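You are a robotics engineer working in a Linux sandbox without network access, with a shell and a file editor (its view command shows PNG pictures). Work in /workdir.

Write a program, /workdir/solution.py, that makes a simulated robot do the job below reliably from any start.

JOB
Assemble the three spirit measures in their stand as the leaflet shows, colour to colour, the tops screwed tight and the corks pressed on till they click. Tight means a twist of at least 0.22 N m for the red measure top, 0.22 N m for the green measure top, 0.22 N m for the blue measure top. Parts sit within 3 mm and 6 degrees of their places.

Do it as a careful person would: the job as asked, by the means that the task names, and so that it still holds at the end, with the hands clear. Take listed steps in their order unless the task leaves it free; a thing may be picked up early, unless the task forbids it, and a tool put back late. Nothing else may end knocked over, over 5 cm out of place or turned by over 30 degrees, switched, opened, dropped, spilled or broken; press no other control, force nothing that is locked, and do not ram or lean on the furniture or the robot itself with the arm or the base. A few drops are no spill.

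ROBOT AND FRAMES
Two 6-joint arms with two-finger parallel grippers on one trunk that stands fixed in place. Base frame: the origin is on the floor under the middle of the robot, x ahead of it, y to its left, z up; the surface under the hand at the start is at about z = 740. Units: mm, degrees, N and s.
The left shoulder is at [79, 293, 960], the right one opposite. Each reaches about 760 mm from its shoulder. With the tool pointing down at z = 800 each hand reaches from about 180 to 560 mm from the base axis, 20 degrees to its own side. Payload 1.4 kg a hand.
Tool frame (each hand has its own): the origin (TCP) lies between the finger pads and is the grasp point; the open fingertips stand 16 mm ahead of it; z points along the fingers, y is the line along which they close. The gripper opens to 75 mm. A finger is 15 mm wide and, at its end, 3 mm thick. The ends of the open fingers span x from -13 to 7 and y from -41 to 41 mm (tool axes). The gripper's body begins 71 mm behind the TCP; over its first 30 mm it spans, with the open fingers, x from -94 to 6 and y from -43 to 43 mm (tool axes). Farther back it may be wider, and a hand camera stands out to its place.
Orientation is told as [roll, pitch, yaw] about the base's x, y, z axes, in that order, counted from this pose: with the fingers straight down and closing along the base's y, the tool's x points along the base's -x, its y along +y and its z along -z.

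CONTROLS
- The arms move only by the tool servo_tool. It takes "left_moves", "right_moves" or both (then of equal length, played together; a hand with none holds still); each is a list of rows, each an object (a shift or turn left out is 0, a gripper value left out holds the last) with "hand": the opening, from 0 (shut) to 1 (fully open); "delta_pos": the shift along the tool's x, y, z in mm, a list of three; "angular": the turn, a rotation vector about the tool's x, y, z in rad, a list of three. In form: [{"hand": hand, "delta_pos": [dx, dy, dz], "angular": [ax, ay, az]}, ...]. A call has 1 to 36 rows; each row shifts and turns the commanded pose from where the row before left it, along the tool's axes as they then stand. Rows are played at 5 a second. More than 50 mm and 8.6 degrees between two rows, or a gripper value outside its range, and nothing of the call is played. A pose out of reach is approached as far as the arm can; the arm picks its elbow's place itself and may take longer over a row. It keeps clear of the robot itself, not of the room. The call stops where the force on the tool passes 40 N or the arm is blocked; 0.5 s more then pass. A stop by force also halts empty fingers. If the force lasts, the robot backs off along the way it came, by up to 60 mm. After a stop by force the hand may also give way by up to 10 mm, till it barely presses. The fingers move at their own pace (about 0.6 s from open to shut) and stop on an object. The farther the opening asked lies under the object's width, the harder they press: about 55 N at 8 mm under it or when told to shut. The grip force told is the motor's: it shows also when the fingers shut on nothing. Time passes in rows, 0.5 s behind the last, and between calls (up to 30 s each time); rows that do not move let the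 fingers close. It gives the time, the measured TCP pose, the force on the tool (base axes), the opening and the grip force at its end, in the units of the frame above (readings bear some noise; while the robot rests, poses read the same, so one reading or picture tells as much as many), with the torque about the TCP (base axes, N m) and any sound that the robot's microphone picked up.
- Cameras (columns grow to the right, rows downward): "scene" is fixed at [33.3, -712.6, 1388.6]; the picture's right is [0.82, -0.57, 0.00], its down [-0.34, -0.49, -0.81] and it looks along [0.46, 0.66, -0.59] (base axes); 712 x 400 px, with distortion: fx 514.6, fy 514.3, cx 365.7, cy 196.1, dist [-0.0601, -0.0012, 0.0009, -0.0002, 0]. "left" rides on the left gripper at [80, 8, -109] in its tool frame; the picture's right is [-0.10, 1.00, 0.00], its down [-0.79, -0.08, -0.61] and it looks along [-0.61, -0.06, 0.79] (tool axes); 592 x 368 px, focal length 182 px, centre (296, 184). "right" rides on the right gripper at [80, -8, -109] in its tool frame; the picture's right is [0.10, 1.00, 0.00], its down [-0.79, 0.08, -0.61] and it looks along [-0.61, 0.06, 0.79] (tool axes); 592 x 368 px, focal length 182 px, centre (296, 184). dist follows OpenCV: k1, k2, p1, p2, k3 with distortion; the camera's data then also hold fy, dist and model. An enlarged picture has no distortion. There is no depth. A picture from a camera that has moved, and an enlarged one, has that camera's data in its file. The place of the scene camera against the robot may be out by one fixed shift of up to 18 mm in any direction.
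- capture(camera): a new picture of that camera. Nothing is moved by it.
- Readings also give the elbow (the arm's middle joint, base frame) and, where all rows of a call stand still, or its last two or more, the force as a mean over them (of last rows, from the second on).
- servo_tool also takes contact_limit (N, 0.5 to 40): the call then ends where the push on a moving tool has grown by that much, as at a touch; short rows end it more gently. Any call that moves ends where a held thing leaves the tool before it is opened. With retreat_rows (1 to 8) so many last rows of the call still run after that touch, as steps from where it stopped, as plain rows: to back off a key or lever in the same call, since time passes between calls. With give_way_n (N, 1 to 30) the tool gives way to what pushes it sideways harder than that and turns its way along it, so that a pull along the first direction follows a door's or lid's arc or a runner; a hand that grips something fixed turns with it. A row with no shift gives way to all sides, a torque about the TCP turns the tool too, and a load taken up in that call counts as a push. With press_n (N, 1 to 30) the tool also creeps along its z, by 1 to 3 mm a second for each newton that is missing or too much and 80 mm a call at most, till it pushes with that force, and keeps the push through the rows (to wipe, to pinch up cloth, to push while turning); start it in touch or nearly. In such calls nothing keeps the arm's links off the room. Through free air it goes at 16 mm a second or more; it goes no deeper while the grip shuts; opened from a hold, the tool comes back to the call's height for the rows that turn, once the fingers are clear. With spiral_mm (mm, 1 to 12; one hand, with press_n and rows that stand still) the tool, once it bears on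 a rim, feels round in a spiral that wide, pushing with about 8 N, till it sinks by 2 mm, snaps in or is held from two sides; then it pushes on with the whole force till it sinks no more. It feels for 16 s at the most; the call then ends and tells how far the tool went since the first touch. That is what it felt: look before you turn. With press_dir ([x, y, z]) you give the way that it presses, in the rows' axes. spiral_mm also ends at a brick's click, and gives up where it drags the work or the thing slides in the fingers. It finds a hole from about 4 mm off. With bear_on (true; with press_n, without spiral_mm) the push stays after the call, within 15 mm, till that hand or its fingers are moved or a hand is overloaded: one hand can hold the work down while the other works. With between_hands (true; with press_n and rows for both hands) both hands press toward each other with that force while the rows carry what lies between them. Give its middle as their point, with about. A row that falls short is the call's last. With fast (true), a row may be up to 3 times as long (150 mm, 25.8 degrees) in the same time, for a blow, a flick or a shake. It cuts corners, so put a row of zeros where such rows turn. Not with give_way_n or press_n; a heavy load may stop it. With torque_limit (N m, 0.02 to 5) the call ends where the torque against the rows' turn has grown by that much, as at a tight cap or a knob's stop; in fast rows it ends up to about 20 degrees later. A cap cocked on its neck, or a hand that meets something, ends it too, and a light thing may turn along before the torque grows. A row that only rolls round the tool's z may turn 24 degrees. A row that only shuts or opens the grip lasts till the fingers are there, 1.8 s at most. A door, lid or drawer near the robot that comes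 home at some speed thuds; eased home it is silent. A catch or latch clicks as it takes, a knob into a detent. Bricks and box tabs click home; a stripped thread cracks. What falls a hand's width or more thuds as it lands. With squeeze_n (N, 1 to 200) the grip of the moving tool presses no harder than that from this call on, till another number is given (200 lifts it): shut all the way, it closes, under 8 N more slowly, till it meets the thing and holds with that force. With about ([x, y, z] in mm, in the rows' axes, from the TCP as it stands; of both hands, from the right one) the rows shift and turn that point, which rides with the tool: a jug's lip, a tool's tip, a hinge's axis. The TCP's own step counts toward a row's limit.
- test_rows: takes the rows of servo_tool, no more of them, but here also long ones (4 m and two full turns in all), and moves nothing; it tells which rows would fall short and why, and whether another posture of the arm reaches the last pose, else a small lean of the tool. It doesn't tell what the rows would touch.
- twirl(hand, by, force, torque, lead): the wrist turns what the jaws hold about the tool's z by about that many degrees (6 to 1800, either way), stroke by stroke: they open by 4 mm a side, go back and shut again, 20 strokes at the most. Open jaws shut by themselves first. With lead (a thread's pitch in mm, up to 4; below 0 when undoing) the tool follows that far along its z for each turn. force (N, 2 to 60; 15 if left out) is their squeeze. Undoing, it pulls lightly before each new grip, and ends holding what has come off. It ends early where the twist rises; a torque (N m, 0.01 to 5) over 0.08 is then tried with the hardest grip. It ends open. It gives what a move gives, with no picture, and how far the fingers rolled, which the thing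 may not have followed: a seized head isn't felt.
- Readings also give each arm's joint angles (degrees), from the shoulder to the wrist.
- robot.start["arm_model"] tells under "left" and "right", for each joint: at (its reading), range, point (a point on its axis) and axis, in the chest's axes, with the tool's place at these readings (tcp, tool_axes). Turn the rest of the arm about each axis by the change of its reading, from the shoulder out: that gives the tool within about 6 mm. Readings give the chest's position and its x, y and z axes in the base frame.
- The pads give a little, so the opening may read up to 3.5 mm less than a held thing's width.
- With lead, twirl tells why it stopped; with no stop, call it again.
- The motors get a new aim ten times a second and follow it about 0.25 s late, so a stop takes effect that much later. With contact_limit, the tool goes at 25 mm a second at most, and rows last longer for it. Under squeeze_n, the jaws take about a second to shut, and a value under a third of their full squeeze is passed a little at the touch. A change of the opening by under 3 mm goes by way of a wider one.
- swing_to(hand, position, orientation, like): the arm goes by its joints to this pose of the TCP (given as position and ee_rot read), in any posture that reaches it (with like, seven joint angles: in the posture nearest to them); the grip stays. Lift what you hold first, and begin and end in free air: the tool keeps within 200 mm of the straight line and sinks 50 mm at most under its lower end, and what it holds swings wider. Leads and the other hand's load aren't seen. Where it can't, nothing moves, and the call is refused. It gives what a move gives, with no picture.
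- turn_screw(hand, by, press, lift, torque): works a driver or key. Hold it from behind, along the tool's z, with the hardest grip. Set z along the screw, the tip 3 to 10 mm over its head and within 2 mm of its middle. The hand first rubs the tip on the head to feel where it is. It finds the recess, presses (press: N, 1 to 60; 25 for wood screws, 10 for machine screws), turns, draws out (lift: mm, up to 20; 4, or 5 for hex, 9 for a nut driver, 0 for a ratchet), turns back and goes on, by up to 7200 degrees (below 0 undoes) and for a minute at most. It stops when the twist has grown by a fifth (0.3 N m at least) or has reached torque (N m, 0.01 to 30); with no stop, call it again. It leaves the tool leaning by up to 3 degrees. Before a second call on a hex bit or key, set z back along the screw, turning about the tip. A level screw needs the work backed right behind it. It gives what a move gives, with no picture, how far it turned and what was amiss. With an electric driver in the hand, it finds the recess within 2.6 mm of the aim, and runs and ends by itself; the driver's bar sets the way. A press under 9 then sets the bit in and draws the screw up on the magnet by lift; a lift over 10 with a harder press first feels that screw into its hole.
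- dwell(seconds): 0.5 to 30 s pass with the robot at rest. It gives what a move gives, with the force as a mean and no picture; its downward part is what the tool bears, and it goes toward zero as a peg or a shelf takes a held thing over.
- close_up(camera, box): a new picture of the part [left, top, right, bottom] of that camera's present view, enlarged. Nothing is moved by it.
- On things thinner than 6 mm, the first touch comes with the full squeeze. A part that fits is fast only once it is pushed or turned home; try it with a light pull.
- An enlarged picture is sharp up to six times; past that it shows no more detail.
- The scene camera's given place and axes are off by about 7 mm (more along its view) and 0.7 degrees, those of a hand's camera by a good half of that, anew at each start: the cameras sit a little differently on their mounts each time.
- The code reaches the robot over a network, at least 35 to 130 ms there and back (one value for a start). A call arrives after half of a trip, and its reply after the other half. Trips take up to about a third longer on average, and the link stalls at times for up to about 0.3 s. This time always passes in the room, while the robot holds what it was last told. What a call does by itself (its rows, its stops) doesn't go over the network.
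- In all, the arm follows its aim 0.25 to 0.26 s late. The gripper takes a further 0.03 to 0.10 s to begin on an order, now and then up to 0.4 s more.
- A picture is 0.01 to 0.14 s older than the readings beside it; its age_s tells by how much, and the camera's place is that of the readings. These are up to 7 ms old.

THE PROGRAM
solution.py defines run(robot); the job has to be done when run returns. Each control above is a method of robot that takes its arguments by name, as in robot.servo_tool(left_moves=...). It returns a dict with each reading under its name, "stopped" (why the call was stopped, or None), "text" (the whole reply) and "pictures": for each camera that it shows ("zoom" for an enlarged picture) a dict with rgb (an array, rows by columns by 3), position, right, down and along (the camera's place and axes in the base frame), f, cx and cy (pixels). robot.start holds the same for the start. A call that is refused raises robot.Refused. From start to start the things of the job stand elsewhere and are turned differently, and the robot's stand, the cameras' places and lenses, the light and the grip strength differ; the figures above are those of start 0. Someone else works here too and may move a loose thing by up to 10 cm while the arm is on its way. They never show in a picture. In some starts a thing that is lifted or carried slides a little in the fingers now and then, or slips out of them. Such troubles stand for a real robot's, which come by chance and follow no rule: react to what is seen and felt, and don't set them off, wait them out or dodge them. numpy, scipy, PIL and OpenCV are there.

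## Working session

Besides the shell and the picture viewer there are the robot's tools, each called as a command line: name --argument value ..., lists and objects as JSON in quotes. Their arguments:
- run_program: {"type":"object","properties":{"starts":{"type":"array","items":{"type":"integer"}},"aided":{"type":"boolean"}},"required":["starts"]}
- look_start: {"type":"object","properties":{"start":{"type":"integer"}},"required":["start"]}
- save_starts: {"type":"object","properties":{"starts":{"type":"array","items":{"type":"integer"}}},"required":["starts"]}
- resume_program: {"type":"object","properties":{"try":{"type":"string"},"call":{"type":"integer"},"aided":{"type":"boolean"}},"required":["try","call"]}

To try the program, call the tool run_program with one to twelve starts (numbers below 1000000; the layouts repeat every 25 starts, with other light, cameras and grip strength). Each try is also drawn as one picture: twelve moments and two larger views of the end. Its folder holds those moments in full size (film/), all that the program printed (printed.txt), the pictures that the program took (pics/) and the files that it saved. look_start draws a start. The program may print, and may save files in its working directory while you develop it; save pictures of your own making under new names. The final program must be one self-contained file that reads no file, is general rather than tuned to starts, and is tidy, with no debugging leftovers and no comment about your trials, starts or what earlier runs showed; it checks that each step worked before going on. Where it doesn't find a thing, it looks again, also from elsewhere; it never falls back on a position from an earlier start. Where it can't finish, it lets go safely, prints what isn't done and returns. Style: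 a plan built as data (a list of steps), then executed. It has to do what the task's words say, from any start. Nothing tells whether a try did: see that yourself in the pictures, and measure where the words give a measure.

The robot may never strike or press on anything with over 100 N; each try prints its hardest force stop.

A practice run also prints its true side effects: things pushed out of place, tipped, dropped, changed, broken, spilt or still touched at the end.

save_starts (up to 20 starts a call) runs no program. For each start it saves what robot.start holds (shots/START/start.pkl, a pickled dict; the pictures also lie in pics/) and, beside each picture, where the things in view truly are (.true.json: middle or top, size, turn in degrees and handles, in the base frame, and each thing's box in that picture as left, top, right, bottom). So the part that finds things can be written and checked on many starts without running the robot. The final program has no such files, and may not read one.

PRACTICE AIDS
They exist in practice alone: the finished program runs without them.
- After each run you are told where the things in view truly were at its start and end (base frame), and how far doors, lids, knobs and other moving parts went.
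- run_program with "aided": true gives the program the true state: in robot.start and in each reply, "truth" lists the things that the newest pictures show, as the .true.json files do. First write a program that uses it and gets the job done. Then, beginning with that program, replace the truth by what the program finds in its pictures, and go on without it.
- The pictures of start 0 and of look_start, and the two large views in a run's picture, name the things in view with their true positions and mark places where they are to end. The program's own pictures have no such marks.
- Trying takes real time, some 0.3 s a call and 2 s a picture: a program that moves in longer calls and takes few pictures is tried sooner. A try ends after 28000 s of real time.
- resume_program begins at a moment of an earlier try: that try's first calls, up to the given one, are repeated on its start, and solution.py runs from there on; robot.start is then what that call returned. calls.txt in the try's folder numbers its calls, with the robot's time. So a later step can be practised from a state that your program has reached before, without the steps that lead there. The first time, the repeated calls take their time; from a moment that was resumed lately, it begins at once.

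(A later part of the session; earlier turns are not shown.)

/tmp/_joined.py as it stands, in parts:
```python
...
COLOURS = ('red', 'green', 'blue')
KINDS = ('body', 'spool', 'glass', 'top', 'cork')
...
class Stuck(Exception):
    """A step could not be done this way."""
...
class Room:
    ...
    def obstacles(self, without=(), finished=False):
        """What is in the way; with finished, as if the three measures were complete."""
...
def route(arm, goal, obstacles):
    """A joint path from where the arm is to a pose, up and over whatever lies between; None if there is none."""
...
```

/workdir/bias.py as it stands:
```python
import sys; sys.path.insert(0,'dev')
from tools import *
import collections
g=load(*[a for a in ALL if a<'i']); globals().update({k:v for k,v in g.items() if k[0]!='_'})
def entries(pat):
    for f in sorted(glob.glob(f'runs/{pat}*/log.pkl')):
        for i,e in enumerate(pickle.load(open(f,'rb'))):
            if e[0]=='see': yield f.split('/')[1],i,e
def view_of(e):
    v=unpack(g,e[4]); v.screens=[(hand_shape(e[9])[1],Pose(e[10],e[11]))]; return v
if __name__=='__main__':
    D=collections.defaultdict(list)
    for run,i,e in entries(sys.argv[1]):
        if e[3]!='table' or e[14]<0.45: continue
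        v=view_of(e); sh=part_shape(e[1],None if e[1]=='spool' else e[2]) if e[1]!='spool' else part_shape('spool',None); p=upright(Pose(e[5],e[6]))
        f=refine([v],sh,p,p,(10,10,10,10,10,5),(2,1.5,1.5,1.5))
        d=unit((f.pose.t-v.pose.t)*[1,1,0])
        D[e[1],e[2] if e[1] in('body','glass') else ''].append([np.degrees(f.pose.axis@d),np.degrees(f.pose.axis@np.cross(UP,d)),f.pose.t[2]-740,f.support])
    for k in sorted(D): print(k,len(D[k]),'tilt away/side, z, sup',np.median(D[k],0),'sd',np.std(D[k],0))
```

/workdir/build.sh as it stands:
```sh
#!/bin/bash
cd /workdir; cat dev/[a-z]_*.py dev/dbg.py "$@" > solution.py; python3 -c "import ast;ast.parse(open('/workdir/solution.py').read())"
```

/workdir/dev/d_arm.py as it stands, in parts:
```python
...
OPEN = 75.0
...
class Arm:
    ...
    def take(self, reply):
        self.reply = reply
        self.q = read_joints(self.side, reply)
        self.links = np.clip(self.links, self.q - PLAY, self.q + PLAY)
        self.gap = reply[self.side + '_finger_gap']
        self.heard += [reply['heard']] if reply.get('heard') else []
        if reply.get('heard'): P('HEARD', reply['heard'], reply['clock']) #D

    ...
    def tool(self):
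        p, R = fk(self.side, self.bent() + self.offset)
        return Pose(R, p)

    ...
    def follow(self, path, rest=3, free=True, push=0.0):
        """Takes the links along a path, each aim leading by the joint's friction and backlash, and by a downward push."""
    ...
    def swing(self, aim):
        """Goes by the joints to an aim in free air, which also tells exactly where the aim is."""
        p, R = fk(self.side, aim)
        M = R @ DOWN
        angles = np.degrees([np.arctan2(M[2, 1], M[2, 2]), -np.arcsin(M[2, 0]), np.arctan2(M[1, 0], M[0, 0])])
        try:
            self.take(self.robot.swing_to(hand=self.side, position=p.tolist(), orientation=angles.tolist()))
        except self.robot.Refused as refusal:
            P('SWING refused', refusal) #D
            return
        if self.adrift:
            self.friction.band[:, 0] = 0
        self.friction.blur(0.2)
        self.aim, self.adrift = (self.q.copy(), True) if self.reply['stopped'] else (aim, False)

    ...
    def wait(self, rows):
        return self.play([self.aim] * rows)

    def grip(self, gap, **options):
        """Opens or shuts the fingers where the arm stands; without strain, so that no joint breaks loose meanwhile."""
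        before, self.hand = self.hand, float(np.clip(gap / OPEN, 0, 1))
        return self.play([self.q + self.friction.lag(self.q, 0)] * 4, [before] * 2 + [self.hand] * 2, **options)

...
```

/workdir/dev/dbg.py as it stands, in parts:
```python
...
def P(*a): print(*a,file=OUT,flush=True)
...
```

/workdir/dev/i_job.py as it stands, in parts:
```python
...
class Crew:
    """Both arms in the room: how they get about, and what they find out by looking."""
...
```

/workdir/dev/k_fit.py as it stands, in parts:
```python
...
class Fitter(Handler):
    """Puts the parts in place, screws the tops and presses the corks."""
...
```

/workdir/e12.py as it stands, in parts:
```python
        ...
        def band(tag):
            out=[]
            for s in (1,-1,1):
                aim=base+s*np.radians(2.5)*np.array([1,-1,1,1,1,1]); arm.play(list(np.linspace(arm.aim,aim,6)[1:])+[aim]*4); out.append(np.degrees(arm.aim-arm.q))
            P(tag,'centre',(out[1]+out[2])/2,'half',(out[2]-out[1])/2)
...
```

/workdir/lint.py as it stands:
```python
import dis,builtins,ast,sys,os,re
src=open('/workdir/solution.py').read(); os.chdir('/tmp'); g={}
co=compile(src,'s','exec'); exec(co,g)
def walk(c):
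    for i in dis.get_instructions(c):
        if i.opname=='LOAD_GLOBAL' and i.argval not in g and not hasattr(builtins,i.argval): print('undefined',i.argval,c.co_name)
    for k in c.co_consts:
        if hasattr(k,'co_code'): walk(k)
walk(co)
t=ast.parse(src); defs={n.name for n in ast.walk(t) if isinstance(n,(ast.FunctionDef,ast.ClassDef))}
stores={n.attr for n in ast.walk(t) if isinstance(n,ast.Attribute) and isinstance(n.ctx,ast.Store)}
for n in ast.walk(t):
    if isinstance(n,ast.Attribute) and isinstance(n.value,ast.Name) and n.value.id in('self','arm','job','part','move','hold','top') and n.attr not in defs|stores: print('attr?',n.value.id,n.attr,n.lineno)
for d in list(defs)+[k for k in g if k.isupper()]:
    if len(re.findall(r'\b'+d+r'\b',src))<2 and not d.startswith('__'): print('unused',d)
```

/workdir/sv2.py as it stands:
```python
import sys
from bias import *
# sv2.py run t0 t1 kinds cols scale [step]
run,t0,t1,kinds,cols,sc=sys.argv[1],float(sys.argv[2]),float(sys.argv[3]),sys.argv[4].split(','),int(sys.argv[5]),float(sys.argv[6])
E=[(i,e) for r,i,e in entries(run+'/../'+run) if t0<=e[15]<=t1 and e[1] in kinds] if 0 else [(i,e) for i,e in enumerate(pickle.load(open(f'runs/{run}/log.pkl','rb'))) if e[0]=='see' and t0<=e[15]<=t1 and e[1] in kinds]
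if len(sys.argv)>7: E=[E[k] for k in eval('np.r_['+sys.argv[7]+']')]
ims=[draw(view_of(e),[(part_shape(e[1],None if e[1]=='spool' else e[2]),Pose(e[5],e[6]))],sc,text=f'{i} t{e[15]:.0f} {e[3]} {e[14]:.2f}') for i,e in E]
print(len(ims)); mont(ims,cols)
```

```bash
cd /workdir; python3 - <<'E'
def sub(f,a,b,n=1):
    s=open(f).read(); assert s.count(a)>=1,(f,a); open(f,'w').write(s.replace(a,b) if n==0 else s.replace(a,b,n))
sub('dev/d_arm.py',"""            self.take(self.robot.swing_to(hand=self.side, position=p.tolist(), orientation=angles.tolist()))
""","""            self.take(self.robot.swing_to(hand=self.side, position=p.tolist(), orientation=angles.tolist(),
                                          like=list(self.reply[self.side + '_joint angles'])))
""")
sub('dev/d_arm.py',"""        if self.adrift:
            self.friction.band[:, 0] = 0
""","""        P('  swing', np.degrees(self.friction.band[:, 0]), np.degrees(self.q - aim)) #D
        if self.adrift:
            self.friction.band[:, 0] = 0
""")
E
cat > /workdir/stress2.py <<'E'

# stress harness: lets parts fall on purpose over their seats, and tries the last resort
TESTS = {}
def tests(job):
    if not TESTS:
        rng = np.random.default_rng(int(abs(job.robot.start['left_position'][0] * 1000 + job.robot.start['right_position'][1] * 77)))
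        for k, how in zip(rng.permutation(KINDS), ('aligned', 'aligned', 'hover', 'aside', 'carry')):
            TESTS[str(k), COLOURS[rng.integers(3)]] = how
        TESTS['seed'] = rng
        P('TESTS', TESTS)
    return TESTS
def report(job, arm, part, how):
    P('TEST DROP', how, part, (arm.tool() * arm.grasp).t, arm.reply['clock'])
    r = job.robot.capture(camera='scene')
    for t in r.get('truth', []):
        if part.kind in t['name'] and (part.kind in ('glass', 'spool') or part.colour in t['name']): P('    TRUTH', t['name'], t['centre'], t['yaw'], t['tilt'])
    raise Stuck('test drop')
def fall(job, arm, how):
    part = arm.held
    del TESTS[part.kind, part.colour]
    if how == 'aside':
        arm.troubles = 4
        raise Stuck('test of the last resort')
    arm.grip(arm.gap + 10); arm.wait(3)
    arm.held, part.pose, part.place = None, arm.tool() * arm.grasp, 'unknown'
    report(job, arm, part, how)
_line_up = Fitter.line_up
def line_up_dropping(self, arm, like, bias):
    how = tests(self).get((arm.held.kind, arm.held.colour))
    if how in ('hover', 'aside'): fall(self, arm, how)
    base = _line_up(self, arm, like, bias)
    if how == 'aligned': fall(self, arm, how)
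    return base
Fitter.line_up = line_up_dropping
_go = Crew.go
def go_dropping(self, arm, goal, gap=None):
    part = arm.held
    if not (part and tests(self).get((part.kind, part.colour)) == 'carry' and self.active is arm):
        return _go(self, arm, goal, gap)
    del TESTS[part.kind, part.colour]
    path = route(arm, goal, self.room.obstacles())
    k = int(min(TESTS['seed'].integers(9, 14), len(path) - 1))
    play = arm.play
    opened = min((arm.gap + 12) / OPEN, 1)
    arm.play = lambda aims, hands=None, **o: play(aims, [0.0] * (len(aims) - 2) + [opened] * 2, **o)
    arm.follow(path[:k], rest=0)
    del arm.play
    arm.hand = opened; arm.wait(3); arm.grip(0)
    report(self, arm, part, 'carry')
Crew.go = go_dropping
E
./build.sh stress2.py; python3 lint.py; grep -n "joint angles" runs/029_start26/calls.txt | head -2; head -5 runs/029_start26/calls.txt
```

```text
undefined STATE run
undefined STATE run
1 1.0 s swing_to
2 2.0 s swing_to
3 6.6 s servo_tool
4 6.6 s close_up
5 9.0 s servo_tool
```

run_program --starts '[37,42,28,40,44,36,33,30]' --aided true

```text
start 37: the program ran to its end; ended at 2755 s after 1772 calls; force stops 0; side effects: none; picture: runs/030_start37/film.png
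truly, at the start (base frame, mm): red measure body middle [536.0, 466.0, 781.0], turned -67.0 degrees; valve spool middle [493.0, 231.0, 750.0], turned 91.0 degrees; short sight glass middle [659.0, 162.0, 758.0], turned 65.0 degrees; green measure body middle [446.0, 369.0, 788.0], turned 166.0 degrees; valve spool middle [541.0, -203.0, 750.0], turned -49.0 degrees; medium sight glass middle [281.0, 174.0, 764.0], turned 5.0 degrees; blue measure body middle [547.0, 308.0, 797.0], turned -152.0 degrees; valve spool middle [619.0, -178.0, 750.0], turned -12.0 degrees; tall sight glass middle [374.0, 291.0, 774.0], turned -102.0 degrees; red measure top middle [507.0, -325.0, 757.0], turned -129.0 degrees; red collared cork middle [428.0, -118.0, 754.0], turned 9.0 degrees; green measure top middle [383.0, 23.0, 757.0], turned 112.0 degrees; green collared cork middle [748.0, -410.0, 754.0], turned -30.0 degrees; blue measure top middle [669.0, -313.0, 757.0], turned -147.0 degrees; blue collared cork middle [346.0, -338.0, 754.0], turned -116.0 degrees; pink pane middle [424.0, -728.0, 750.0], turned -54.0 degrees
truly, at the end (base frame, mm): red measure body middle [550.0, 155.0, 789.0], turned -92.0 degrees; valve spool middle [550.0, 155.0, 803.0], turned 128.0 degrees; short sight glass middle [550.0, 155.0, 806.0], turned 100.0 degrees; green measure body middle [550.0, 60.0, 796.0], turned 89.0 degrees; valve spool middle [550.0, 60.0, 803.0], turned -43.0 degrees; medium sight glass middle [550.0, 60.0, 812.0], turned 31.0 degrees; blue measure body middle [549.0, -34.0, 805.0], turned -90.0 degrees; valve spool middle [549.0, -34.0, 803.0], turned -65.0 degrees; tall sight glass middle [549.0, -35.0, 822.0], turned 177.0 degrees; red measure top middle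 [550.0, 155.0, 841.0], turned -40.0 degrees; red collared cork middle [550.0, 155.0, 852.0], turned 111.0 degrees; green measure top middle [550.0, 60.0, 854.0], turned 105.0 degrees; green collared cork middle [550.0, 60.0, 865.0], turned 30.0 degrees; blue measure top middle [549.0, -34.0, 873.0], turned -135.0 degrees; blue collared cork middle [549.0, -34.0, 884.0], turned -54.0 degrees; pink pane middle [424.0, -728.0, 750.0], turned -54.0 degrees
The three measures are assembled.

start 42: the program ran to its end; ended at 3714 s after 2288 calls; force stops 0; side effects: none; picture: runs/030_start42/film.png
truly, at the start (base frame, mm): red measure body middle [391.0, 487.0, 781.0], turned 44.0 degrees; valve spool middle [420.0, -106.0, 750.0], turned -147.0 degrees; short sight glass middle [588.0, 448.0, 758.0], turned 147.0 degrees; green measure body middle [527.0, 364.0, 788.0], turned -56.0 degrees; valve spool middle [452.0, -285.0, 750.0], turned 154.0 degrees; medium sight glass middle [342.0, 71.0, 764.0], turned 32.0 degrees; blue measure body middle [574.0, 227.0, 797.0], turned 22.0 degrees; valve spool middle [490.0, 222.0, 750.0], turned 51.0 degrees; tall sight glass middle [431.0, 240.0, 774.0], turned 114.0 degrees; red measure top middle [588.0, -398.0, 757.0], turned -14.0 degrees; red collared cork middle [361.0, -439.0, 754.0], turned 36.0 degrees; green measure top middle [246.0, -147.0, 757.0], turned -36.0 degrees; green collared cork middle [438.0, -56.0, 754.0], turned -1.0 degrees; blue measure top middle [398.0, -187.0, 757.0], turned 164.0 degrees; blue collared cork middle [539.0, -324.0, 754.0], turned 29.0 degrees
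truly, at the end (base frame, mm): red measure body middle [550.0, 105.0, 789.0], turned 88.0 degrees; valve spool middle [550.0, 10.0, 803.0], turned -180.0 degrees; short sight glass middle [550.0, 105.0, 806.0], turned 88.0 degrees; green measure body middle [550.0, 10.0, 796.0], turned -92.0 degrees; valve spool middle [549.0, -85.0, 803.0], turned 174.0 degrees; medium sight glass middle [550.0, 10.0, 812.0], turned 32.0 degrees; blue measure body middle [550.0, -85.0, 805.0], turned -92.0 degrees; valve spool middle [549.0, 105.0, 803.0], turned 82.0 degrees; tall sight glass middle [549.0, -84.0, 822.0], turned 97.0 degrees; red measure top middle [550.0, 105.0, 841.0], turned 13.0 degrees; red collared cork middle [554.0, 112.0, 864.0], turned 93.0 degrees; green measure top middle [550.0, 10.0, 854.0], turned 64.0 degrees; green collared cork middle [550.0, 10.0, 865.0], turned 14.0 degrees; blue measure top middle [550.0, -85.0, 873.0], turned 152.0 degrees; blue collared cork middle [550.0, -85.0, 884.0], turned 51.0 degrees; pink pane middle [424.0, -778.0, 750.0], turned -54.0 degrees
Not done: fitting the cork of the red measure (the red cork was not found).
Not done: checking the red measure (an earlier step failed).

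start 28: the program ran to its end; ended at 2449 s after 1644 calls; force stops 0; side effects: none; picture: runs/030_start28/film.png
truly, at the start (base frame, mm): red measure body middle [444.0, 65.0, 781.0], turned 53.0 degrees; valve spool middle [379.0, 123.0, 750.0], turned 97.0 degrees; short sight glass middle [275.0, 171.0, 758.0], turned 120.0 degrees; green measure body middle [496.0, 250.0, 788.0], turned -130.0 degrees; valve spool middle [620.0, -5.0, 750.0], turned 175.0 degrees; medium sight glass middle [480.0, 349.0, 764.0], turned -159.0 degrees; blue measure body middle [687.0, 173.0, 797.0], turned -116.0 degrees; valve spool middle [509.0, -374.0, 750.0], turned -152.0 degrees; tall sight glass middle [440.0, -161.0, 774.0], turned -67.0 degrees; red measure top middle [505.0, -437.0, 757.0], turned -136.0 degrees; red collared cork middle [632.0, -435.0, 754.0], turned 12.0 degrees; green measure top middle [627.0, -328.0, 757.0], turned -83.0 degrees; green collared cork middle [437.0, -491.0, 754.0], turned 40.0 degrees; blue measure top middle [591.0, -603.0, 757.0], turned 132.0 degrees; blue collared cork middle [633.0, -157.0, 754.0], turned -156.0 degrees
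truly, at the end (base frame, mm): red measure body middle [550.0, -45.0, 789.0], turned 88.0 degrees; valve spool middle [550.0, -45.0, 803.0], turned 71.0 degrees; short sight glass middle [550.0, -44.0, 806.0], turned 73.0 degrees; green measure body middle [550.0, -140.0, 796.0], turned 88.0 degrees; valve spool middle [550.0, -140.0, 803.0], turned 174.0 degrees; medium sight glass middle [550.0, -140.0, 812.0], turned 104.0 degrees; blue measure body middle [550.0, -235.0, 805.0], turned 88.0 degrees; valve spool middle [550.0, -234.0, 803.0], turned -115.0 degrees; tall sight glass middle [550.0, -234.0, 822.0], turned -84.0 degrees; red measure top middle [550.0, -45.0, 841.0], turned -105.0 degrees; red collared cork middle [550.0, -45.0, 852.0], turned 57.0 degrees; green measure top middle [550.0, -140.0, 854.0], turned -98.0 degrees; green collared cork middle [550.0, -140.0, 865.0], turned 86.0 degrees; blue measure top middle [550.0, -235.0, 873.0], turned 152.0 degrees; blue collared cork middle [550.0, -235.0, 884.0], turned -162.0 degrees; scrap tray middle [510.0, 715.0, 753.0], turned -90.0 degrees
The three measures are assembled.

start 40: the program ran to its end; ended at 2146 s after 1351 calls; force stops 0; side effects: none; picture: runs/030_start40/film.png
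truly, at the start (base frame, mm): red measure body middle [276.0, 259.0, 781.0], turned 16.0 degrees; valve spool middle [519.0, -297.0, 750.0], turned -6.0 degrees; short sight glass middle [449.0, 5.0, 758.0], turned 1.0 degrees; green measure body middle [546.0, 322.0, 788.0], turned 96.0 degrees; valve spool middle [468.0, 217.0, 750.0], turned 166.0 degrees; medium sight glass middle [624.0, 60.0, 764.0], turned -174.0 degrees; blue measure body middle [364.0, 31.0, 797.0], turned -173.0 degrees; valve spool middle [634.0, -49.0, 750.0], turned -5.0 degrees; tall sight glass middle [405.0, 160.0, 774.0], turned -80.0 degrees; red measure top middle [538.0, -540.0, 757.0], turned -36.0 degrees; red collared cork middle [569.0, -345.0, 754.0], turned 2.0 degrees; green measure top middle [400.0, -92.0, 757.0], turned 96.0 degrees; green collared cork middle [704.0, -448.0, 754.0], turned -133.0 degrees; blue measure top middle [540.0, -450.0, 757.0], turned 155.0 degrees; blue collared cork middle [468.0, -330.0, 754.0], turned 5.0 degrees; pink pane middle [424.0, -878.0, 750.0], turned -54.0 degrees
truly, at the end (base frame, mm): red measure body middle [550.0, 6.0, 789.0], turned 89.0 degrees; valve spool middle [550.0, -90.0, 803.0], turned -41.0 degrees; short sight glass middle [441.0, 5.0, 758.0], turned -1.0 degrees; green measure body middle [550.0, -90.0, 796.0], turned 88.0 degrees; valve spool middle [295.0, -78.0, 749.0], turned 17.0 degrees; medium sight glass middle [550.0, -90.0, 812.0], turned -171.0 degrees; blue measure body middle [550.0, -185.0, 805.0], turned 89.0 degrees; valve spool middle [550.0, -184.0, 803.0], turned -24.0 degrees; tall sight glass middle [550.0, -185.0, 822.0], turned -150.0 degrees; red measure top middle [538.0,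 -540.0, 757.0], turned -36.0 degrees; red collared cork middle [569.0, -345.0, 754.0], turned 2.0 degrees; green measure top middle [550.0, -90.0, 854.0], turned 84.0 degrees; green collared cork middle [779.0, -492.0, 754.0], turned -137.0 degrees; blue measure top middle [550.0, -185.0, 873.0], turned 163.0 degrees; blue collared cork middle [550.0, -185.0, 884.0], turned 27.0 degrees
Not done: fitting the spool of the red measure (the fingers missed the spool for the red measure).
Not done: fitting the glass of the red measure (an earlier step failed).
Not done: fitting the top of the red measure (an earlier step failed).
Not done: screwing the red top tight (an earlier step failed).
Not done: fitting the cork of the red measure (an earlier step failed).
Not done: fitting the cork of the green measure (the green cork cannot be reached).
Not done: checking the red measure (an earlier step failed).
Not done: checking the green measure (an earlier step failed).

start 44: the program ran to its end; ended at 1642 s after 1102 calls; force stops 0; side effects: none; picture: runs/030_start44/film.png
truly, at the start (base frame, mm): red measure body middle [706.0, 215.0, 781.0], turned -151.0 degrees; valve spool middle [648.0, -212.0, 750.0], turned -109.0 degrees; short sight glass middle [458.0, 111.0, 758.0], turned -101.0 degrees; green measure body middle [437.0, 21.0, 788.0], turned -120.0 degrees; valve spool middle [572.0, 87.0, 750.0], turned -93.0 degrees; medium sight glass middle [370.0, 190.0, 764.0], turned 82.0 degrees; blue measure body middle [436.0, -115.0, 797.0], turned 112.0 degrees; valve spool middle [286.0, 0.0, 750.0], turned -46.0 degrees; tall sight glass middle [497.0, 231.0, 774.0], turned 2.0 degrees; red measure top middle [640.0, -425.0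, 757.0], turned 154.0 degrees; red collared cork middle [325.0, -82.0, 754.0], turned -28.0 degrees; green measure top middle [407.0, -365.0, 757.0], turned 93.0 degrees; green collared cork middle [240.0, -306.0, 754.0], turned -104.0 degrees; blue measure top middle [481.0, -586.0, 757.0], turned -173.0 degrees; blue collared cork middle [627.0, -262.0, 754.0], turned 26.0 degrees; scrap tray middle [510.0, 715.0, 753.0], turned -90.0 degrees
truly, at the end (base frame, mm): red measure body middle [550.0, -45.0, 789.0], turned 88.0 degrees; valve spool middle [652.0, -179.0, 749.0], turned -69.0 degrees; short sight glass middle [549.0, -45.0, 806.0], turned -133.0 degrees; green measure body middle [550.0, -140.0, 796.0], turned 88.0 degrees; valve spool middle [550.0, -140.0, 803.0], turned -124.0 degrees; medium sight glass middle [550.0, -140.0, 812.0], turned 66.0 degrees; blue measure body middle [549.0, -235.0, 805.0], turned 90.0 degrees; valve spool middle [549.0, -45.0, 803.0], turned -72.0 degrees; tall sight glass middle [497.0, 231.0, 774.0], turned 2.0 degrees; red measure top middle [550.0, -45.0, 841.0], turned 150.0 degrees; red collared cork middle [550.0, -45.0, 852.0], turned -37.0 degrees; green measure top middle [550.0, -140.0, 854.0], turned 112.0 degrees; green collared cork middle [550.0, -140.0, 865.0], turned -5.0 degrees; blue measure top middle [481.0, -586.0, 757.0], turned -173.0 degrees; blue collared cork middle [627.0, -262.0, 754.0], turned 26.0 degrees; scrap tray middle [510.0, 715.0, 753.0], turned -90.0 degrees
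Not done: fitting the spool of the blue measure (the spool for the blue measure cannot be reached).
Not done: fitting the glass of the blue measure (an earlier step failed).
Not done: fitting the top of the blue measure (an earlier step failed).
Not done: screwing the blue top tight (an earlier step failed).
Not done: fitting the cork of the blue measure (an earlier step failed).
Not done: checking the blue measure (an earlier step failed).

start 36: the program ran to its end; ended at 2802 s after 1789 calls; force stops 0; side effects: none; picture: runs/030_start36/film.png
truly, at the start (base frame, mm): red measure body middle [605.0, 421.0, 781.0], turned 36.0 degrees; valve spool middle [548.0, 73.0, 750.0], turned -71.0 degrees; short sight glass middle [467.0, 380.0, 758.0], turned -89.0 degrees; green measure body middle [437.0, 228.0, 788.0], turned 4.0 degrees; valve spool middle [460.0, -329.0, 750.0], turned -100.0 degrees; medium sight glass middle [680.0, -34.0, 764.0], turned -65.0 degrees; blue measure body middle [465.0, 68.0, 797.0], turned 77.0 degrees; valve spool middle [510.0, -426.0, 750.0], turned 107.0 degrees; tall sight glass middle [659.0, 185.0, 774.0], turned 95.0 degrees; red measure top middle [263.0, -190.0, 757.0], turned 91.0 degrees; red collared cork middle [395.0, -279.0, 754.0], turned -43.0 degrees; green measure top middle [688.0, -112.0, 757.0], turned 76.0 degrees; green collared cork middle [508.0, -223.0, 754.0], turned 92.0 degrees; blue measure top middle [417.0, -157.0, 757.0], turned -16.0 degrees; blue collared cork middle [707.0, -512.0, 754.0], turned -71.0 degrees
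truly, at the end (base frame, mm): red measure body middle [600.0, 5.0, 789.0], turned -92.0 degrees; valve spool middle [599.0, 5.0, 803.0], turned -57.0 degrees; short sight glass middle [599.0, 5.0, 806.0], turned -149.0 degrees; green measure body middle [600.0, -90.0, 796.0], turned -92.0 degrees; valve spool middle [600.0, -184.0, 803.0], turned -78.0 degrees; medium sight glass middle [600.0, -90.0, 812.0], turned -76.0 degrees; blue measure body middle [600.0, -185.0, 805.0], turned 88.0 degrees; valve spool middle [600.0, -90.0, 803.0], turned 147.0 degrees; tall sight glass middle [600.0, -184.0, 822.0], turned -12.0 degrees; red measure top middle [600.0, 5.0, 841.0], turned 136.0 degrees; red collared cork middle [600.0, 5.0, 852.0], turned -27.0 degrees; green measure top middle [600.0, -90.0, 854.0], turned 62.0 degrees; green collared cork middle [600.0, -90.0, 865.0], turned 100.0 degrees; blue measure top middle [600.0, -185.0, 873.0], turned -27.0 degrees; blue collared cork middle [600.0, -185.0, 884.0], turned -40.0 degrees
The three measures are assembled.

start 33: the program ran to its end; ended at 2156 s after 1352 calls; force stops 0; side effects: none; picture: runs/030_start33/film.png
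truly, at the start (base frame, mm): red measure body middle [697.0, 389.0, 781.0], turned -118.0 degrees; valve spool middle [652.0, 69.0, 750.0], turned 151.0 degrees; short sight glass middle [473.0, 217.0, 758.0], turned 91.0 degrees; green measure body middle [320.0, 464.0, 788.0], turned -86.0 degrees; valve spool middle [394.0, 339.0, 750.0], turned -83.0 degrees; medium sight glass middle [413.0, 400.0, 764.0], turned -151.0 degrees; blue measure body middle [487.0, 319.0, 797.0], turned -41.0 degrees; valve spool middle [447.0, 25.0, 750.0], turned 172.0 degrees; tall sight glass middle [325.0, 129.0, 774.0], turned -58.0 degrees; red measure top middle [613.0, -188.0, 757.0], turned -47.0 degrees; red collared cork middle [424.0, 134.0, 754.0], turned -101.0 degrees; green measure top middle [484.0, -367.0, 757.0], turned 13.0 degrees; green collared cork middle [384.0, -190.0, 754.0], turned -95.0 degrees; blue measure top middle [449.0, -72.0, 757.0], turned -28.0 degrees; blue collared cork middle [460.0, -266.0, 754.0], turned 170.0 degrees; pink pane middle [424.0, -728.0, 750.0], turned -54.0 degrees
truly, at the end (base frame, mm): red measure body middle [550.0, 155.0, 789.0], turned -92.0 degrees; valve spool middle [550.0, -35.0, 803.0], turned 114.0 degrees; short sight glass middle [550.0, 155.0, 806.0], turned 91.0 degrees; green measure body middle [550.0, 61.0, 796.0], turned -92.0 degrees; valve spool middle [550.0, 155.0, 803.0], turned -157.0 degrees; medium sight glass middle [550.0, 61.0, 812.0], turned 151.0 degrees; blue measure body middle [550.0, -35.0, 805.0], turned -92.0 degrees; valve spool middle [550.0, 61.0, 803.0], turned -155.0 degrees; tall sight glass middle [550.0, -35.0, 822.0], turned -100.0 degrees; red measure top middle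 [550.0, 155.0, 841.0], turned 13.0 degrees; red collared cork middle [550.0, 155.0, 852.0], turned -91.0 degrees; green measure top middle [550.0, 61.0, 854.0], turned 44.0 degrees; green collared cork middle [550.0, 61.0, 865.0], turned -33.0 degrees; blue measure top middle [550.0, -35.0, 873.0], turned -25.0 degrees; blue collared cork middle [550.0, -35.0, 884.0], turned -166.0 degrees; pink pane middle [424.0, -728.0, 750.0], turned -54.0 degrees
The three measures are assembled.

start 30: the program ran to its end; ended at 2672 s after 1826 calls; force stops 0; side effects: none; picture: runs/030_start30/film.png
truly, at the start (base frame, mm): red measure body middle [503.0, 406.0, 781.0], turned -31.0 degrees; valve spool middle [669.0, 192.0, 750.0], turned 44.0 degrees; short sight glass middle [560.0, 564.0, 758.0], turned -56.0 degrees; green measure body middle [619.0, 384.0, 788.0], turned -98.0 degrees; valve spool middle [404.0, 115.0, 750.0], turned -22.0 degrees; medium sight glass middle [646.0, 280.0, 764.0], turned 134.0 degrees; blue measure body middle [444.0, 202.0, 797.0], turned -97.0 degrees; valve spool middle [656.0, -131.0, 750.0], turned 66.0 degrees; tall sight glass middle [544.0, 259.0, 774.0], turned 70.0 degrees; red measure top middle [521.0, -469.0, 757.0], turned -178.0 degrees; red collared cork middle [490.0, -260.0, 754.0], turned 131.0 degrees; green measure top middle [637.0, 53.0, 757.0], turned -155.0 degrees; green collared cork middle [364.0, 13.0, 754.0], turned -43.0 degrees; blue measure top middle [753.0, -220.0, 757.0], turned -94.0 degrees; blue collared cork middle [516.0, -171.0, 754.0], turned 80.0 degrees; pink pane middle [424.0, -728.0, 750.0], turned -54.0 degrees
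truly, at the end (base frame, mm): red measure body middle [550.0, 155.0, 789.0], turned 88.0 degrees; valve spool middle [550.0, 60.0, 803.0], turned 12.0 degrees; short sight glass middle [550.0, 154.0, 806.0], turned -91.0 degrees; green measure body middle [550.0, 60.0, 796.0], turned -92.0 degrees; valve spool middle [550.0, 154.0, 803.0], turned -11.0 degrees; medium sight glass middle [550.0, 61.0, 812.0], turned 135.0 degrees; blue measure body middle [550.0, -35.0, 805.0], turned -92.0 degrees; valve spool middle [549.0, -35.0, 803.0], turned 179.0 degrees; tall sight glass middle [550.0, -35.0, 822.0], turned 57.0 degrees; red measure top middle [550.0, 155.0, 841.0], turned -87.0 degrees; red collared cork middle [550.0, 155.0, 852.0], turned -138.0 degrees; green measure top middle [550.0, 60.0, 854.0], turned -97.0 degrees; green collared cork middle [550.0, 60.0, 865.0], turned -27.0 degrees; blue measure top middle [550.0, -35.0, 873.0], turned -77.0 degrees; blue collared cork middle [550.0, -35.0, 884.0], turned 77.0 degrees; pink pane middle [424.0, -728.0, 750.0], turned -54.0 degrees
The three measures are assembled.
```

```bash
cd /workdir; grep -c "SWING refused" runs/030*/out.txt; for s in 42 40 44; do echo "=== $s"; grep -E "TEST DROP|TRUTH|TROUBLE|drag|pinched|SLID" runs/030_start$s/out.txt | cut -c1-130 | uniq | head -44; done
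```

```text
runs/030_start28/out.txt:0
runs/030_start30/out.txt:0
runs/030_start33/out.txt:0
runs/030_start36/out.txt:0
runs/030_start37/out.txt:0
runs/030_start40/out.txt:0
runs/030_start42/out.txt:0
runs/030_start44/out.txt:0
=== 42
TROUBLE test of the last resort 216.4
TROUBLE the spool for the red measure is not seen where it was 419.5
TEST DROP aligned spool for the blue measure [541.56 -91.8  861.82] 685.8
    TRUTH valve spool [549.0, 9.0, 803.0] -176.0 0
    TRUTH valve spool [550.0, -86.0, 803.0] 176.0 0
    TRUTH valve spool [549.0, 106.0, 803.0] 82.0 0
TROUBLE test drop 685.8
TROUBLE the red glass is not seen where it was 703.0
TEST DROP carry green glass [424.27  25.77 891.41] 793.0
    TRUTH short sight glass [549.0, 106.0, 806.0] 104.0 0
    TRUTH medium sight glass [376.0, 55.0, 764.0] 36.0 0
    TRUTH tall sight glass [431.0, 240.0, 774.0] 114.0 0
TROUBLE test drop 793.0
TROUBLE the green glass could not be lined up 858.6
TROUBLE the blue body is not seen in its place 933.6
TEST DROP aligned red top [542.44 100.71 834.91] 1027.2
    TRUTH red measure top [549.0, 105.0, 845.0] 14.0 0
TROUBLE test drop 1027.2
TEST DROP hover red cork [545.57 100.95 869.09] 2111.8
    TRUTH red collared cork [554.0, 112.0, 864.0] 93.0 35
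    TRUTH green collared cork [438.0, -56.0, 754.0] -1.0 0
    TRUTH blue collared cork [539.0, -324.0, 754.0] 29.0 0
TROUBLE test drop 2111.8
TROUBLE the red cork cannot be reached 2195.6
TROUBLE the red cork cannot be reached 2464.0
TROUBLE the red cork was not found 2822.0
TROUBLE the red cork was not found 3183.0
TROUBLE the red cork was not found 3537.5
=== 40
TEST DROP aligned red body [552.68 -18.08 761.36] 400.0
    TRUTH red measure body [505.0, 6.0, 768.0] -94.0 91
TROUBLE test drop 400.0
  SLID blue body [-0.47 -0.17 -2.66] [ 0.33  0.28 -1.8 ] 680.7
TEST DROP hover spool for the red measure [547.11 -17.67 841.82] 743.8
    TRUTH valve spool [519.0, -297.0, 750.0] -6.0 0
    TRUTH valve spool [326.0, -124.0, 749.0] -11.0 100
    TRUTH valve spool [377.0, -404.0, 750.0] -50.0 0
TROUBLE test drop 743.8
TROUBLE the fingers missed the spool for the red measure 878.8
TROUBLE the fingers missed the spool for the red measure 906.4
TROUBLE the fingers missed the spool for the red measure 933.6
TROUBLE the spool for the red measure is not seen where it was 946.8
TROUBLE the fingers missed the spool for the red measure 988.2
TROUBLE test of the last resort 1237.9
  SLID blue top [ 0.61 -0.17 -2.83] [-0.3  -0.33  0.  ] 1687.2
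TROUBLE the green cork is not seen where it was 2030.3
TROUBLE the green cork cannot be reached 2046.2
TROUBLE the green cork cannot be reached 2054.4
TROUBLE the green cork cannot be reached 2060.2
TROUBLE the green cork cannot be reached 2066.8
TROUBLE the green cork cannot be reached 2073.6
=== 44
TEST DROP carry spool for the blue measure [ 539.89 -210.44  794.88] 191.3
    TRUTH valve spool [652.0, -179.0, 749.0] -69.0 100
    TRUTH valve spool [572.0, 87.0, 750.0] -93.0 0
    TRUTH valve spool [286.0, 0.0, 750.0] -46.0 0
TROUBLE test drop 191.3
TEST DROP aligned green body [ 563.56 -148.2   759.5 ] 351.7
    TRUTH green measure body [546.0, -140.0, 804.0] -96.0 8
TROUBLE test drop 351.7
TROUBLE the spool for the blue measure cannot be reached 658.9
TROUBLE the spool for the blue measure cannot be reached 675.1
TROUBLE the spool for the blue measure cannot be reached 691.0
TROUBLE the spool for the blue measure cannot be reached 707.0
TROUBLE the spool for the blue measure cannot be reached 723.1
TROUBLE the spool for the blue measure cannot be reached 738.7
TROUBLE test of the last resort 824.4
TEST DROP hover red top [564.04 -54.84 857.82] 921.2
    TRUTH red measure top [550.0, -46.0, 845.0] 168.0 0
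TROUBLE test drop 921.2
```

```bash
cd /workdir; grep -B46 "could not be lined up" runs/030_start42/out.txt | grep -v "see green glass" | cut -c1-130; grep -B8 "blue body is not seen in its" runs/030_start42/out.txt | cut -c1-130; grep -A45 "TEST DROP hover spool" runs/030_start40/out.txt | grep -v scan | cut -c1-150 | tail -32
```

```text
    TRUTH medium sight glass [376.0, 55.0, 764.0] 36.0 0
    TRUTH tall sight glass [431.0, 240.0, 774.0] 114.0 0
TROUBLE test drop 793.0
CHECKPOINT 584 fit ('glass', 'green') trims 145
  scan green glass [367.21  52.49 739.47] sup 0.58 455 green [0. 0. 1.]
PICK green glass right merit 14.4 [367.21  52.49 739.47] lean 34 pick 697.2
  off [  0.63   1.26 -32.1 ]
  off [-0.28  0.23 -8.61]
  off [-0.95 -0.59 -2.46]
  gripped 38.4 23.7 [ 0.06  0.44 -0.7 ]
FIT green glass 831.9
   stand sup 0.74 [-0.92  1.68 -0.19] [-0.04  0.13  0.27]
   see green body sup 0.62 200 [-0.29 -0.7  -0.  ] [ 0.16  0.2  -1.24]
   stand sup 0.73 [-0.64  0.98 -0.94] [-0.03  0.31  0.15]
   see green body sup 0.56 209 [-0.11 -0.87 -0.  ] [-0.26  0.16 -0.86]
  align [3.63 0.56] gap 14.7 [-0.76  0.23 -0.22]
   stand sup 0.75 [-0.57  0.85 -0.56] [-0.07  0.27  0.16]
   see green body sup 0.56 207 [-0.17 -0.61  0.  ] [ 0.26 -0.08 -1.28]
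  align [-0.45 -0.27] gap 4.2 [ 1.15 -0.27 -2.03]
   stand sup 0.76 [-0.58  0.83 -0.59] [-0.07  0.3   0.14]
   see green body sup 0.55 215 [-0.27 -1.05 -0.  ] [-0.34  0.08 -1.14]
  align [0.05 0.05] gap 4.0 [-0.71 -0.4   2.69]
   stand sup 0.76 [-0.55  0.83 -0.61] [-0.08  0.31  0.15]
   see green body sup 0.56 215 [-0.26 -1.04 -0.  ] [-0.33  0.06 -1.17]
  align [0.08 0.06] gap 4.0 [-0.7  -0.41  2.69]
   stand sup 0.75 [-0.54  0.82 -0.6 ] [-0.08  0.31  0.15]
   see green body sup 0.55 215 [-0.29 -1.06 -0.  ] [-0.35  0.11 -1.01]
  align [0.09 0.05] gap 4.0 [-0.71 -0.37  2.69]
   stand sup 0.76 [-0.52  0.81 -0.61] [-0.09  0.31  0.16]
   see green body sup 0.55 215 [-0.32 -1.06 -0.  ] [-0.35  0.14 -0.95]
  align [0.12 0.06] gap 4.0 [-0.72 -0.35  2.69]
   stand sup 0.75 [-0.5   0.81 -0.62] [-0.09  0.3   0.17]
   see green body sup 0.56 215 [-0.3  -1.07 -0.  ] [-0.35  0.11 -1.05]
  align [0.13 0.06] gap 4.0 [-0.71 -0.38  2.69]
TROUBLE the green glass could not be lined up 858.6
   see blue glass sup 0.70 555 [ 0.01  0.11 -0.09] [ 0.02 -0.   -0.01]
  off [1.31 0.04 0.29]
  gripped 39.1 23.7 [1.21 0.06 0.23]
   see blue glass sup 0.79 492 [ 1.02 -0.55  0.15] [-0.39 -1.05 -0.01]
FIT blue glass 926.9
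   see blue glass sup 0.75 486 [ 0.1  -0.07 -0.03] [-0.06 -0.07 -0.  ]
   stand sup 0.72 [ 1.27  6.61 -1.92] [ 0.14 -0.    0.17]
   see blue body sup 0.21 184 [ 0.52 -0.2  -0.  ] [-0.31  0.29  0.03]
TROUBLE the blue body is not seen in its place 933.6
TEST DROP hover spool for the red measure [547.11 -17.67 841.82] 743.8
    TRUTH valve spool [519.0, -297.0, 750.0] -6.0 0
    TRUTH valve spool [326.0, -124.0, 749.0] -11.0 100
    TRUTH valve spool [377.0, -404.0, 750.0] -50.0 0
TROUBLE test drop 743.8
CHECKPOINT 431 fit ('spool', 'red') trims 61
  swing [-0.06 -0.37  0.16 -0.23 -0.19  0.22] [-0.15  1.13 -0.98 -0.16  0.17 -0.39]
  swing [-0.1  -0.21 -0.25  0.02  0.16  0.02] [-0.13 -0.12 -0.25  0.22 -0.15  0.09]
  swing [ 0.01  0.04 -0.39  0.06  0.33  0.12] [-0.13 -0.48  0.76 -0.33 -0.32 -0.22]
   again -0.32 [0.84 3.13 1.16]
   again -0.09 [-4.26  3.23  0.05]
  swing [ 0.1   0.07 -0.06 -0.09  0.08 -0.07] [ 0.02 -0.28  0.24  0.37 -0.08  0.06]
  swing [ 0.01 -0.15 -0.11  0.03  0.11  0.12] [ 0.13 -0.09  0.42 -0.09 -0.52  0.09]
   again 0.14 [ 1.51 -0.3  -1.79]
PICK spool for the red measure left merit 11.2 [333.75 498.3  753.15] lean 72 stage 855.6
   see spool for the red measure sup 0.59 253 [ 6.43 -6.25  4.49] [ 8.8  -0.34 -0.25]
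  off [  7.67  -7.54 -34.31]
   see spool for the red measure sup 0.58 247 [ 5.4  -0.44 -8.26] [ 2.9  -0.12 -0.13]
  off [  6.8    2.06 -14.83]
   see spool for the red measure sup 0.58 270 [ 7.08  0.1  -4.2 ] [ 0.21  0.   -0.12]
  off [ 7.75  0.22 -4.24]
   see spool for the red measure sup 0.57 299 [-1.85  0.39 -0.31] [ 1.32 -0.08  0.16]
  off [-2.06 -0.12 -1.36]
  gripped 0.0 0.1 [-0.89  0.61 -1.  ]
```

```bash
cd /workdir; for s in 37 28 36 33 30; do echo "=== $s"; grep -E "TEST DROP|TROUBLE|drag|pinched" runs/030_start$s/out.txt | grep -v "test drop" | cut -c1-110 | uniq | head -44; done; python3 st.py 030 | head -40 | cut -c1-170
```

```text
=== 37
TEST DROP carry green body [505.77 277.23 879.73] 268.0
TROUBLE the fingers missed the green body 301.9
TROUBLE the arm was stopped (stopped in row 9 (left hand): the held thing left the tool; the commanded pose is
TEST DROP hover spool for the blue measure [547.8  -37.87 872.89] 720.5
TROUBLE test of the last resort 1057.0
TROUBLE the blue glass is not seen where it was 1185.5
TROUBLE the red top is not seen where it was 1315.8
TEST DROP aligned blue top [548.17 -34.13 864.4 ] 2107.2
TEST DROP aligned red cork [547.86 154.07 860.66] 2476.7
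=== 28
TEST DROP carry green body [517.29 198.55 877.61] 421.1
TEST DROP aligned spool for the blue measure [ 540.01 -235.02  862.79] 881.2
TROUBLE the green glass is not seen where it was 973.7
TROUBLE test of the last resort 1021.2
TEST DROP hover red top [543.11 -45.86 861.63] 1170.8
TEST DROP aligned blue cork [ 541.37 -233.62  892.92] 2357.1
=== 36
TEST DROP carry green top [593.53 -47.92 812.59] 406.2
TEST DROP hover green body [605.28 -79.98 767.7 ] 604.5
TROUBLE the green body has been turned 643.6
TROUBLE the green body is not seen where it was 656.3
TEST DROP aligned spool for the green measure [610.39 -86.38 843.63] 933.8
TROUBLE test of the last resort 1248.0
TEST DROP aligned green cork [610.27 -85.72 870.37] 2593.4
=== 33
TEST DROP carry blue body [516.84 260.35 878.76] 369.4
TEST DROP hover spool for the green measure [543.76  70.76 857.18] 545.4
TEST DROP aligned red glass [543.61 167.13 794.21] 647.2
TEST DROP aligned red top [542.26 166.11 833.13] 881.7
TROUBLE test of the last resort 1980.8
=== 30
TROUBLE the arm was stopped (stopped in row 10 (left hand): the held thing left the tool; the commanded pose i
TEST DROP aligned red body [538.87 156.13 761.89] 265.4
TROUBLE the fingers missed the spool for the blue measure 681.4
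TROUBLE the spool for the blue measure is not seen where it was 693.1
TROUBLE the fingers missed the spool for the blue measure 725.9
TEST DROP hover spool for the blue measure [540.07 -34.23 878.79] 799.8
TROUBLE the red glass is not seen where it was 815.9
TROUBLE test of the last resort 909.6
TROUBLE the arm was stopped (stopped in row 11 (left hand): the held thing left the tool; the commanded pose i
TROUBLE the green top could not be lined up 1586.9
TEST DROP carry blue top [ 631.44 -387.91  749.46] 1958.9
TROUBLE the red cork could not be lined up 2413.0
TROUBLE the blue cork could not be lined up 2558.7
TEST DROP aligned blue cork [538.38 -30.84 892.88] 2580.6
030_start28 <test drop 421.1> <test drop 881.2> <the green glass is not seen where it was 973.7> <test of the last resort 1021.2> <test drop 1170.8> T1072:0.54/-0.2 T1072
030_start30 <the arm was stopped (stopped in row 10 (left hand):> <test drop 265.4> miss:rbody(0.0,0.0) <the fingers missed the spool for the blue measure 68> <the spool 
030_start33 <test drop 369.4> miss:bbody(0.0,-0.3) <test drop 545.4> <test drop 647.2> <test drop 881.7> T990:0.51/-0.5 T990:0.70/-0.2 T990:0.43/-0.1 <test of the last re
030_start36 <test drop 406.2> <test drop 604.5> <the green body has been turned 643.6> <the green body is not seen where it was 656.3> <test drop 933.8> miss:rglass(0.0,-
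030_start37 <test drop 268.0> <the fingers missed the green body 301.9> <the arm was stopped (stopped in row 9 (left hand): t> <test drop 720.5> <test of the last resort 
030_start40 <test drop 400.0> <test drop 743.8> <the fingers missed the spool for the red measure 878> <the fingers missed the spool for the red measure 906> <the fingers
030_start42 <test of the last resort 216.4> <the spool for the red measure is not seen where it w> miss:gspool(0.0,1.9) miss:gspool(-2.5,-1.1) <test drop 685.8> <the red 
030_start44 <test drop 191.3> <test drop 351.7> <the spool for the blue measure cannot be reached 658> <the spool for the blue measure cannot be reached 675> <the spool f
aligns body 26 [2. 2. 3. 4. 4.]
aligns cork 20 [2. 2. 3. 6. 6.]
aligns glass 22 [2.   2.   2.   3.95 4.  ]
aligns spool 19 [2.  2.  4.  6.1 7. ]
aligns top 17 [2.  2.  3.  6.2 7. ]
grip off body 46 [0.16 0.31 1.1  2.59 3.37]
grip off cork 30 [0.26 0.4  1.14 1.94 2.24]
grip off glass 32 [0.21 0.26 1.06 2.18 3.57]
grip off spool 36 [ 0.28  0.48  1.19 10.74 20.03]
grip off top 29 [0.46 0.55 1.2  1.72 2.33]
in body 26 0.92
in cork 20 1.00
in glass 22 0.95
in spool 19 0.89
in top 17 1.00
sits r body 24 [0.26 0.3  0.64 1.1  1.41]
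sits r cork 60 [0.01 0.02 0.17 1.12 1.53]
sits r glass 22 [0.03 0.06 0.37 0.75 0.94]
sits r spool 22 [0.2  0.23 0.59 1.03 1.22]
sits r top 22 [0.25 0.25 0.41 1.17 1.45]
sits tilt body 24 [0.1  0.12 0.3  0.5  0.5 ]
sits tilt cork 60 [0.   0.   0.2  0.81 1.3 ]
sits tilt glass 22 [0.1  0.2  0.3  0.59 0.6 ]
sits tilt spool 22 [0.  0.1 0.2 0.3 0.5]
sits tilt top 22 [0.1  0.11 0.2  0.29 0.3 ]
sits z body 24 [-0.4  -0.32 -0.04  0.63  0.76]
sits z cork 60 [-2.25 -0.36  0.24  0.85  1.25]
sits z glass 22 [0.03 0.15 0.28 0.56 0.6 ]
sits z spool 22 [-0.32 -0.04  0.07  0.78  1.3 ]
sits z top 22 [2.87 3.22 3.44 3.59 3.6 ]
sup FIT body body 157 [0.54 0.57 0.67 0.74 0.78]
sup FIT cork body 20 [0.38 0.39 0.45 0.51 0.54]
```

```bash
cd /workdir; grep -B14 -A1 "fingers missed the spool" runs/030_start30/out.txt | cut -c1-140 | sed 's/for the [a-z]* measure//'; grep -B30 "could not be lined up" runs/030_start30/out.txt | grep -E "align|TROUBLE" | cut -c1-100;  python3 sv2.py 030_start40 845 880 spool 4 0.55
```

```text
   see spool  sup 0.69 243 [-0.08  0.   -0.2 ] [ 0.35  0.3  -0.01]
   see green body sup 0.61 327 [-1.62 -0.15 -1.2 ] [ 0.35  0.4  -0.16]
  SITS spool  [-0.33 -0.41  0.07] tilt 0.1
CHECKPOINT 451 fit ('spool', 'blue') trims 89
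PICK spool  right merit 13.7 [ 642.88 -130.1   739.7 ] lean 34 pick 185.8
   see spool  sup 0.61 287 [ 0.15  3.63 -2.42] [-0.06  0.31 -0.05]
  off [  1.87  -7.58 -41.88]
   see spool  sup 0.51 319 [ 0.63  0.04 -0.35] [-0.03  0.04 -0.  ]
  off [  2.33  -7.22 -11.54]
   see spool  sup 0.55 339 [-0.34  0.01  0.04] [-0.06  0.05  0.  ]
  off [ 0.92 -6.98  1.18]
   see spool  sup 0.59 322 [ 0.54 -0.58  0.61] [ 0.07 -0.08  0.  ]
  off [ 7.89 -2.92  6.16]
  gripped 0.0 28.0 [6.02 2.24 6.81]
TROUBLE the fingers missed the spool  681.4
CHECKPOINT 468 fit ('spool', 'blue') trims 89
--
   see spool  sup 0.05 290 [ 5.45 -1.75 -1.23] [ 0.01  0.02 -0.01]
TROUBLE the spool  is not seen where it was 693.1
CHECKPOINT 475 fit ('spool', 'blue') trims 89
  scan spool  [ 694.77 -102.    738.88] sup 0.83 99 None [-0.  0.  1.]
PICK spool  right merit 4.7 [ 694.77 -102.    738.88] lean 52 stage 703.1
   see spool  sup 0.59 312 [ 0.49  2.24 -2.36] [ 0.03  0.25 -0.04]
  off [  1.74   0.55 -43.45]
   see spool  sup 0.55 341 [ 0.08 -0.11 -0.57] [-0.05  0.13 -0.01]
  off [ -0.06  -0.22 -12.29]
   see spool  sup 0.48 341 [ 0.27  0.14 -0.49] [ 0.02  0.02 -0.01]
  off [-2.98 -0.12 -4.46]
   see spool  sup 0.45 321 [0.35 1.   1.16] [ 0.1  -0.17  0.  ]
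  off [1.95 1.57 6.68]
  gripped 0.0 28.9 [-6.17 -1.97 -7.42]
TROUBLE the fingers missed the spool  725.9
CHECKPOINT 494 fit ('spool', 'blue') trims 89
  align [ 5.86 -3.71] gap 25.2 [-0.2  -0.27 -0.24]
  align [ 0.92 -2.54] gap 0.1 [-1.41 -0.61  2.32]
  align [-0.51  0.15] gap 1.7 [ 0.19 -0.14 -2.8 ]
  align [-0.55  0.27] gap 3.6 [ 0.28  0.02 -2.8 ]
  align [-0.55  0.28] gap 3.7 [ 0.28  0.02 -2.8 ]
  align [-0.57  0.3 ] gap 3.8 [ 0.3   0.06 -2.8 ]
  align [-0.57  0.32] gap 3.9 [ 0.29  0.07 -2.8 ]
TROUBLE the green top could not be lined up 1586.9
  align [ 1.69 -2.89] gap 9.1 [-0.45  0.06  0.21]
  align [0.19 1.18] gap 4.7 [-0.11 -0.11  1.58]
  align [0.08 0.04] gap 4.6 [-0.56 -0.06  2.78]
  align [0.12 0.04] gap 4.7 [-0.62 -0.17  2.78]
  align [0.12 0.05] gap 4.6 [-0.57 -0.04  2.78]
  align [0.16 0.05] gap 4.6 [-0.61 -0.08  2.78]
  align [0.17 0.05] gap 4.6 [-0.58 -0.06  2.78]
TROUBLE the red cork could not be lined up 2413.0
  align [1.31 2.76] gap 14.7 [-0.19  0.24  0.42]
  align [-0.49  1.59] gap 5.0 [ 0.31 -0.02 -0.76]
  align [ 0.19 -0.01] gap 5.2 [ 0.42  0.18 -2.87]
  align [ 0.17 -0.01] gap 5.2 [ 0.4   0.23 -2.87]
  align [0.19 0.  ] gap 5.2 [ 0.42  0.22 -2.87]
  align [ 0.18 -0.  ] gap 5.2 [ 0.45  0.2  -2.87]
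  align [ 0.17 -0.01] gap 5.2 [ 0.42  0.23 -2.87]
TROUBLE the blue cork could not be lined up 2558.7
13
```

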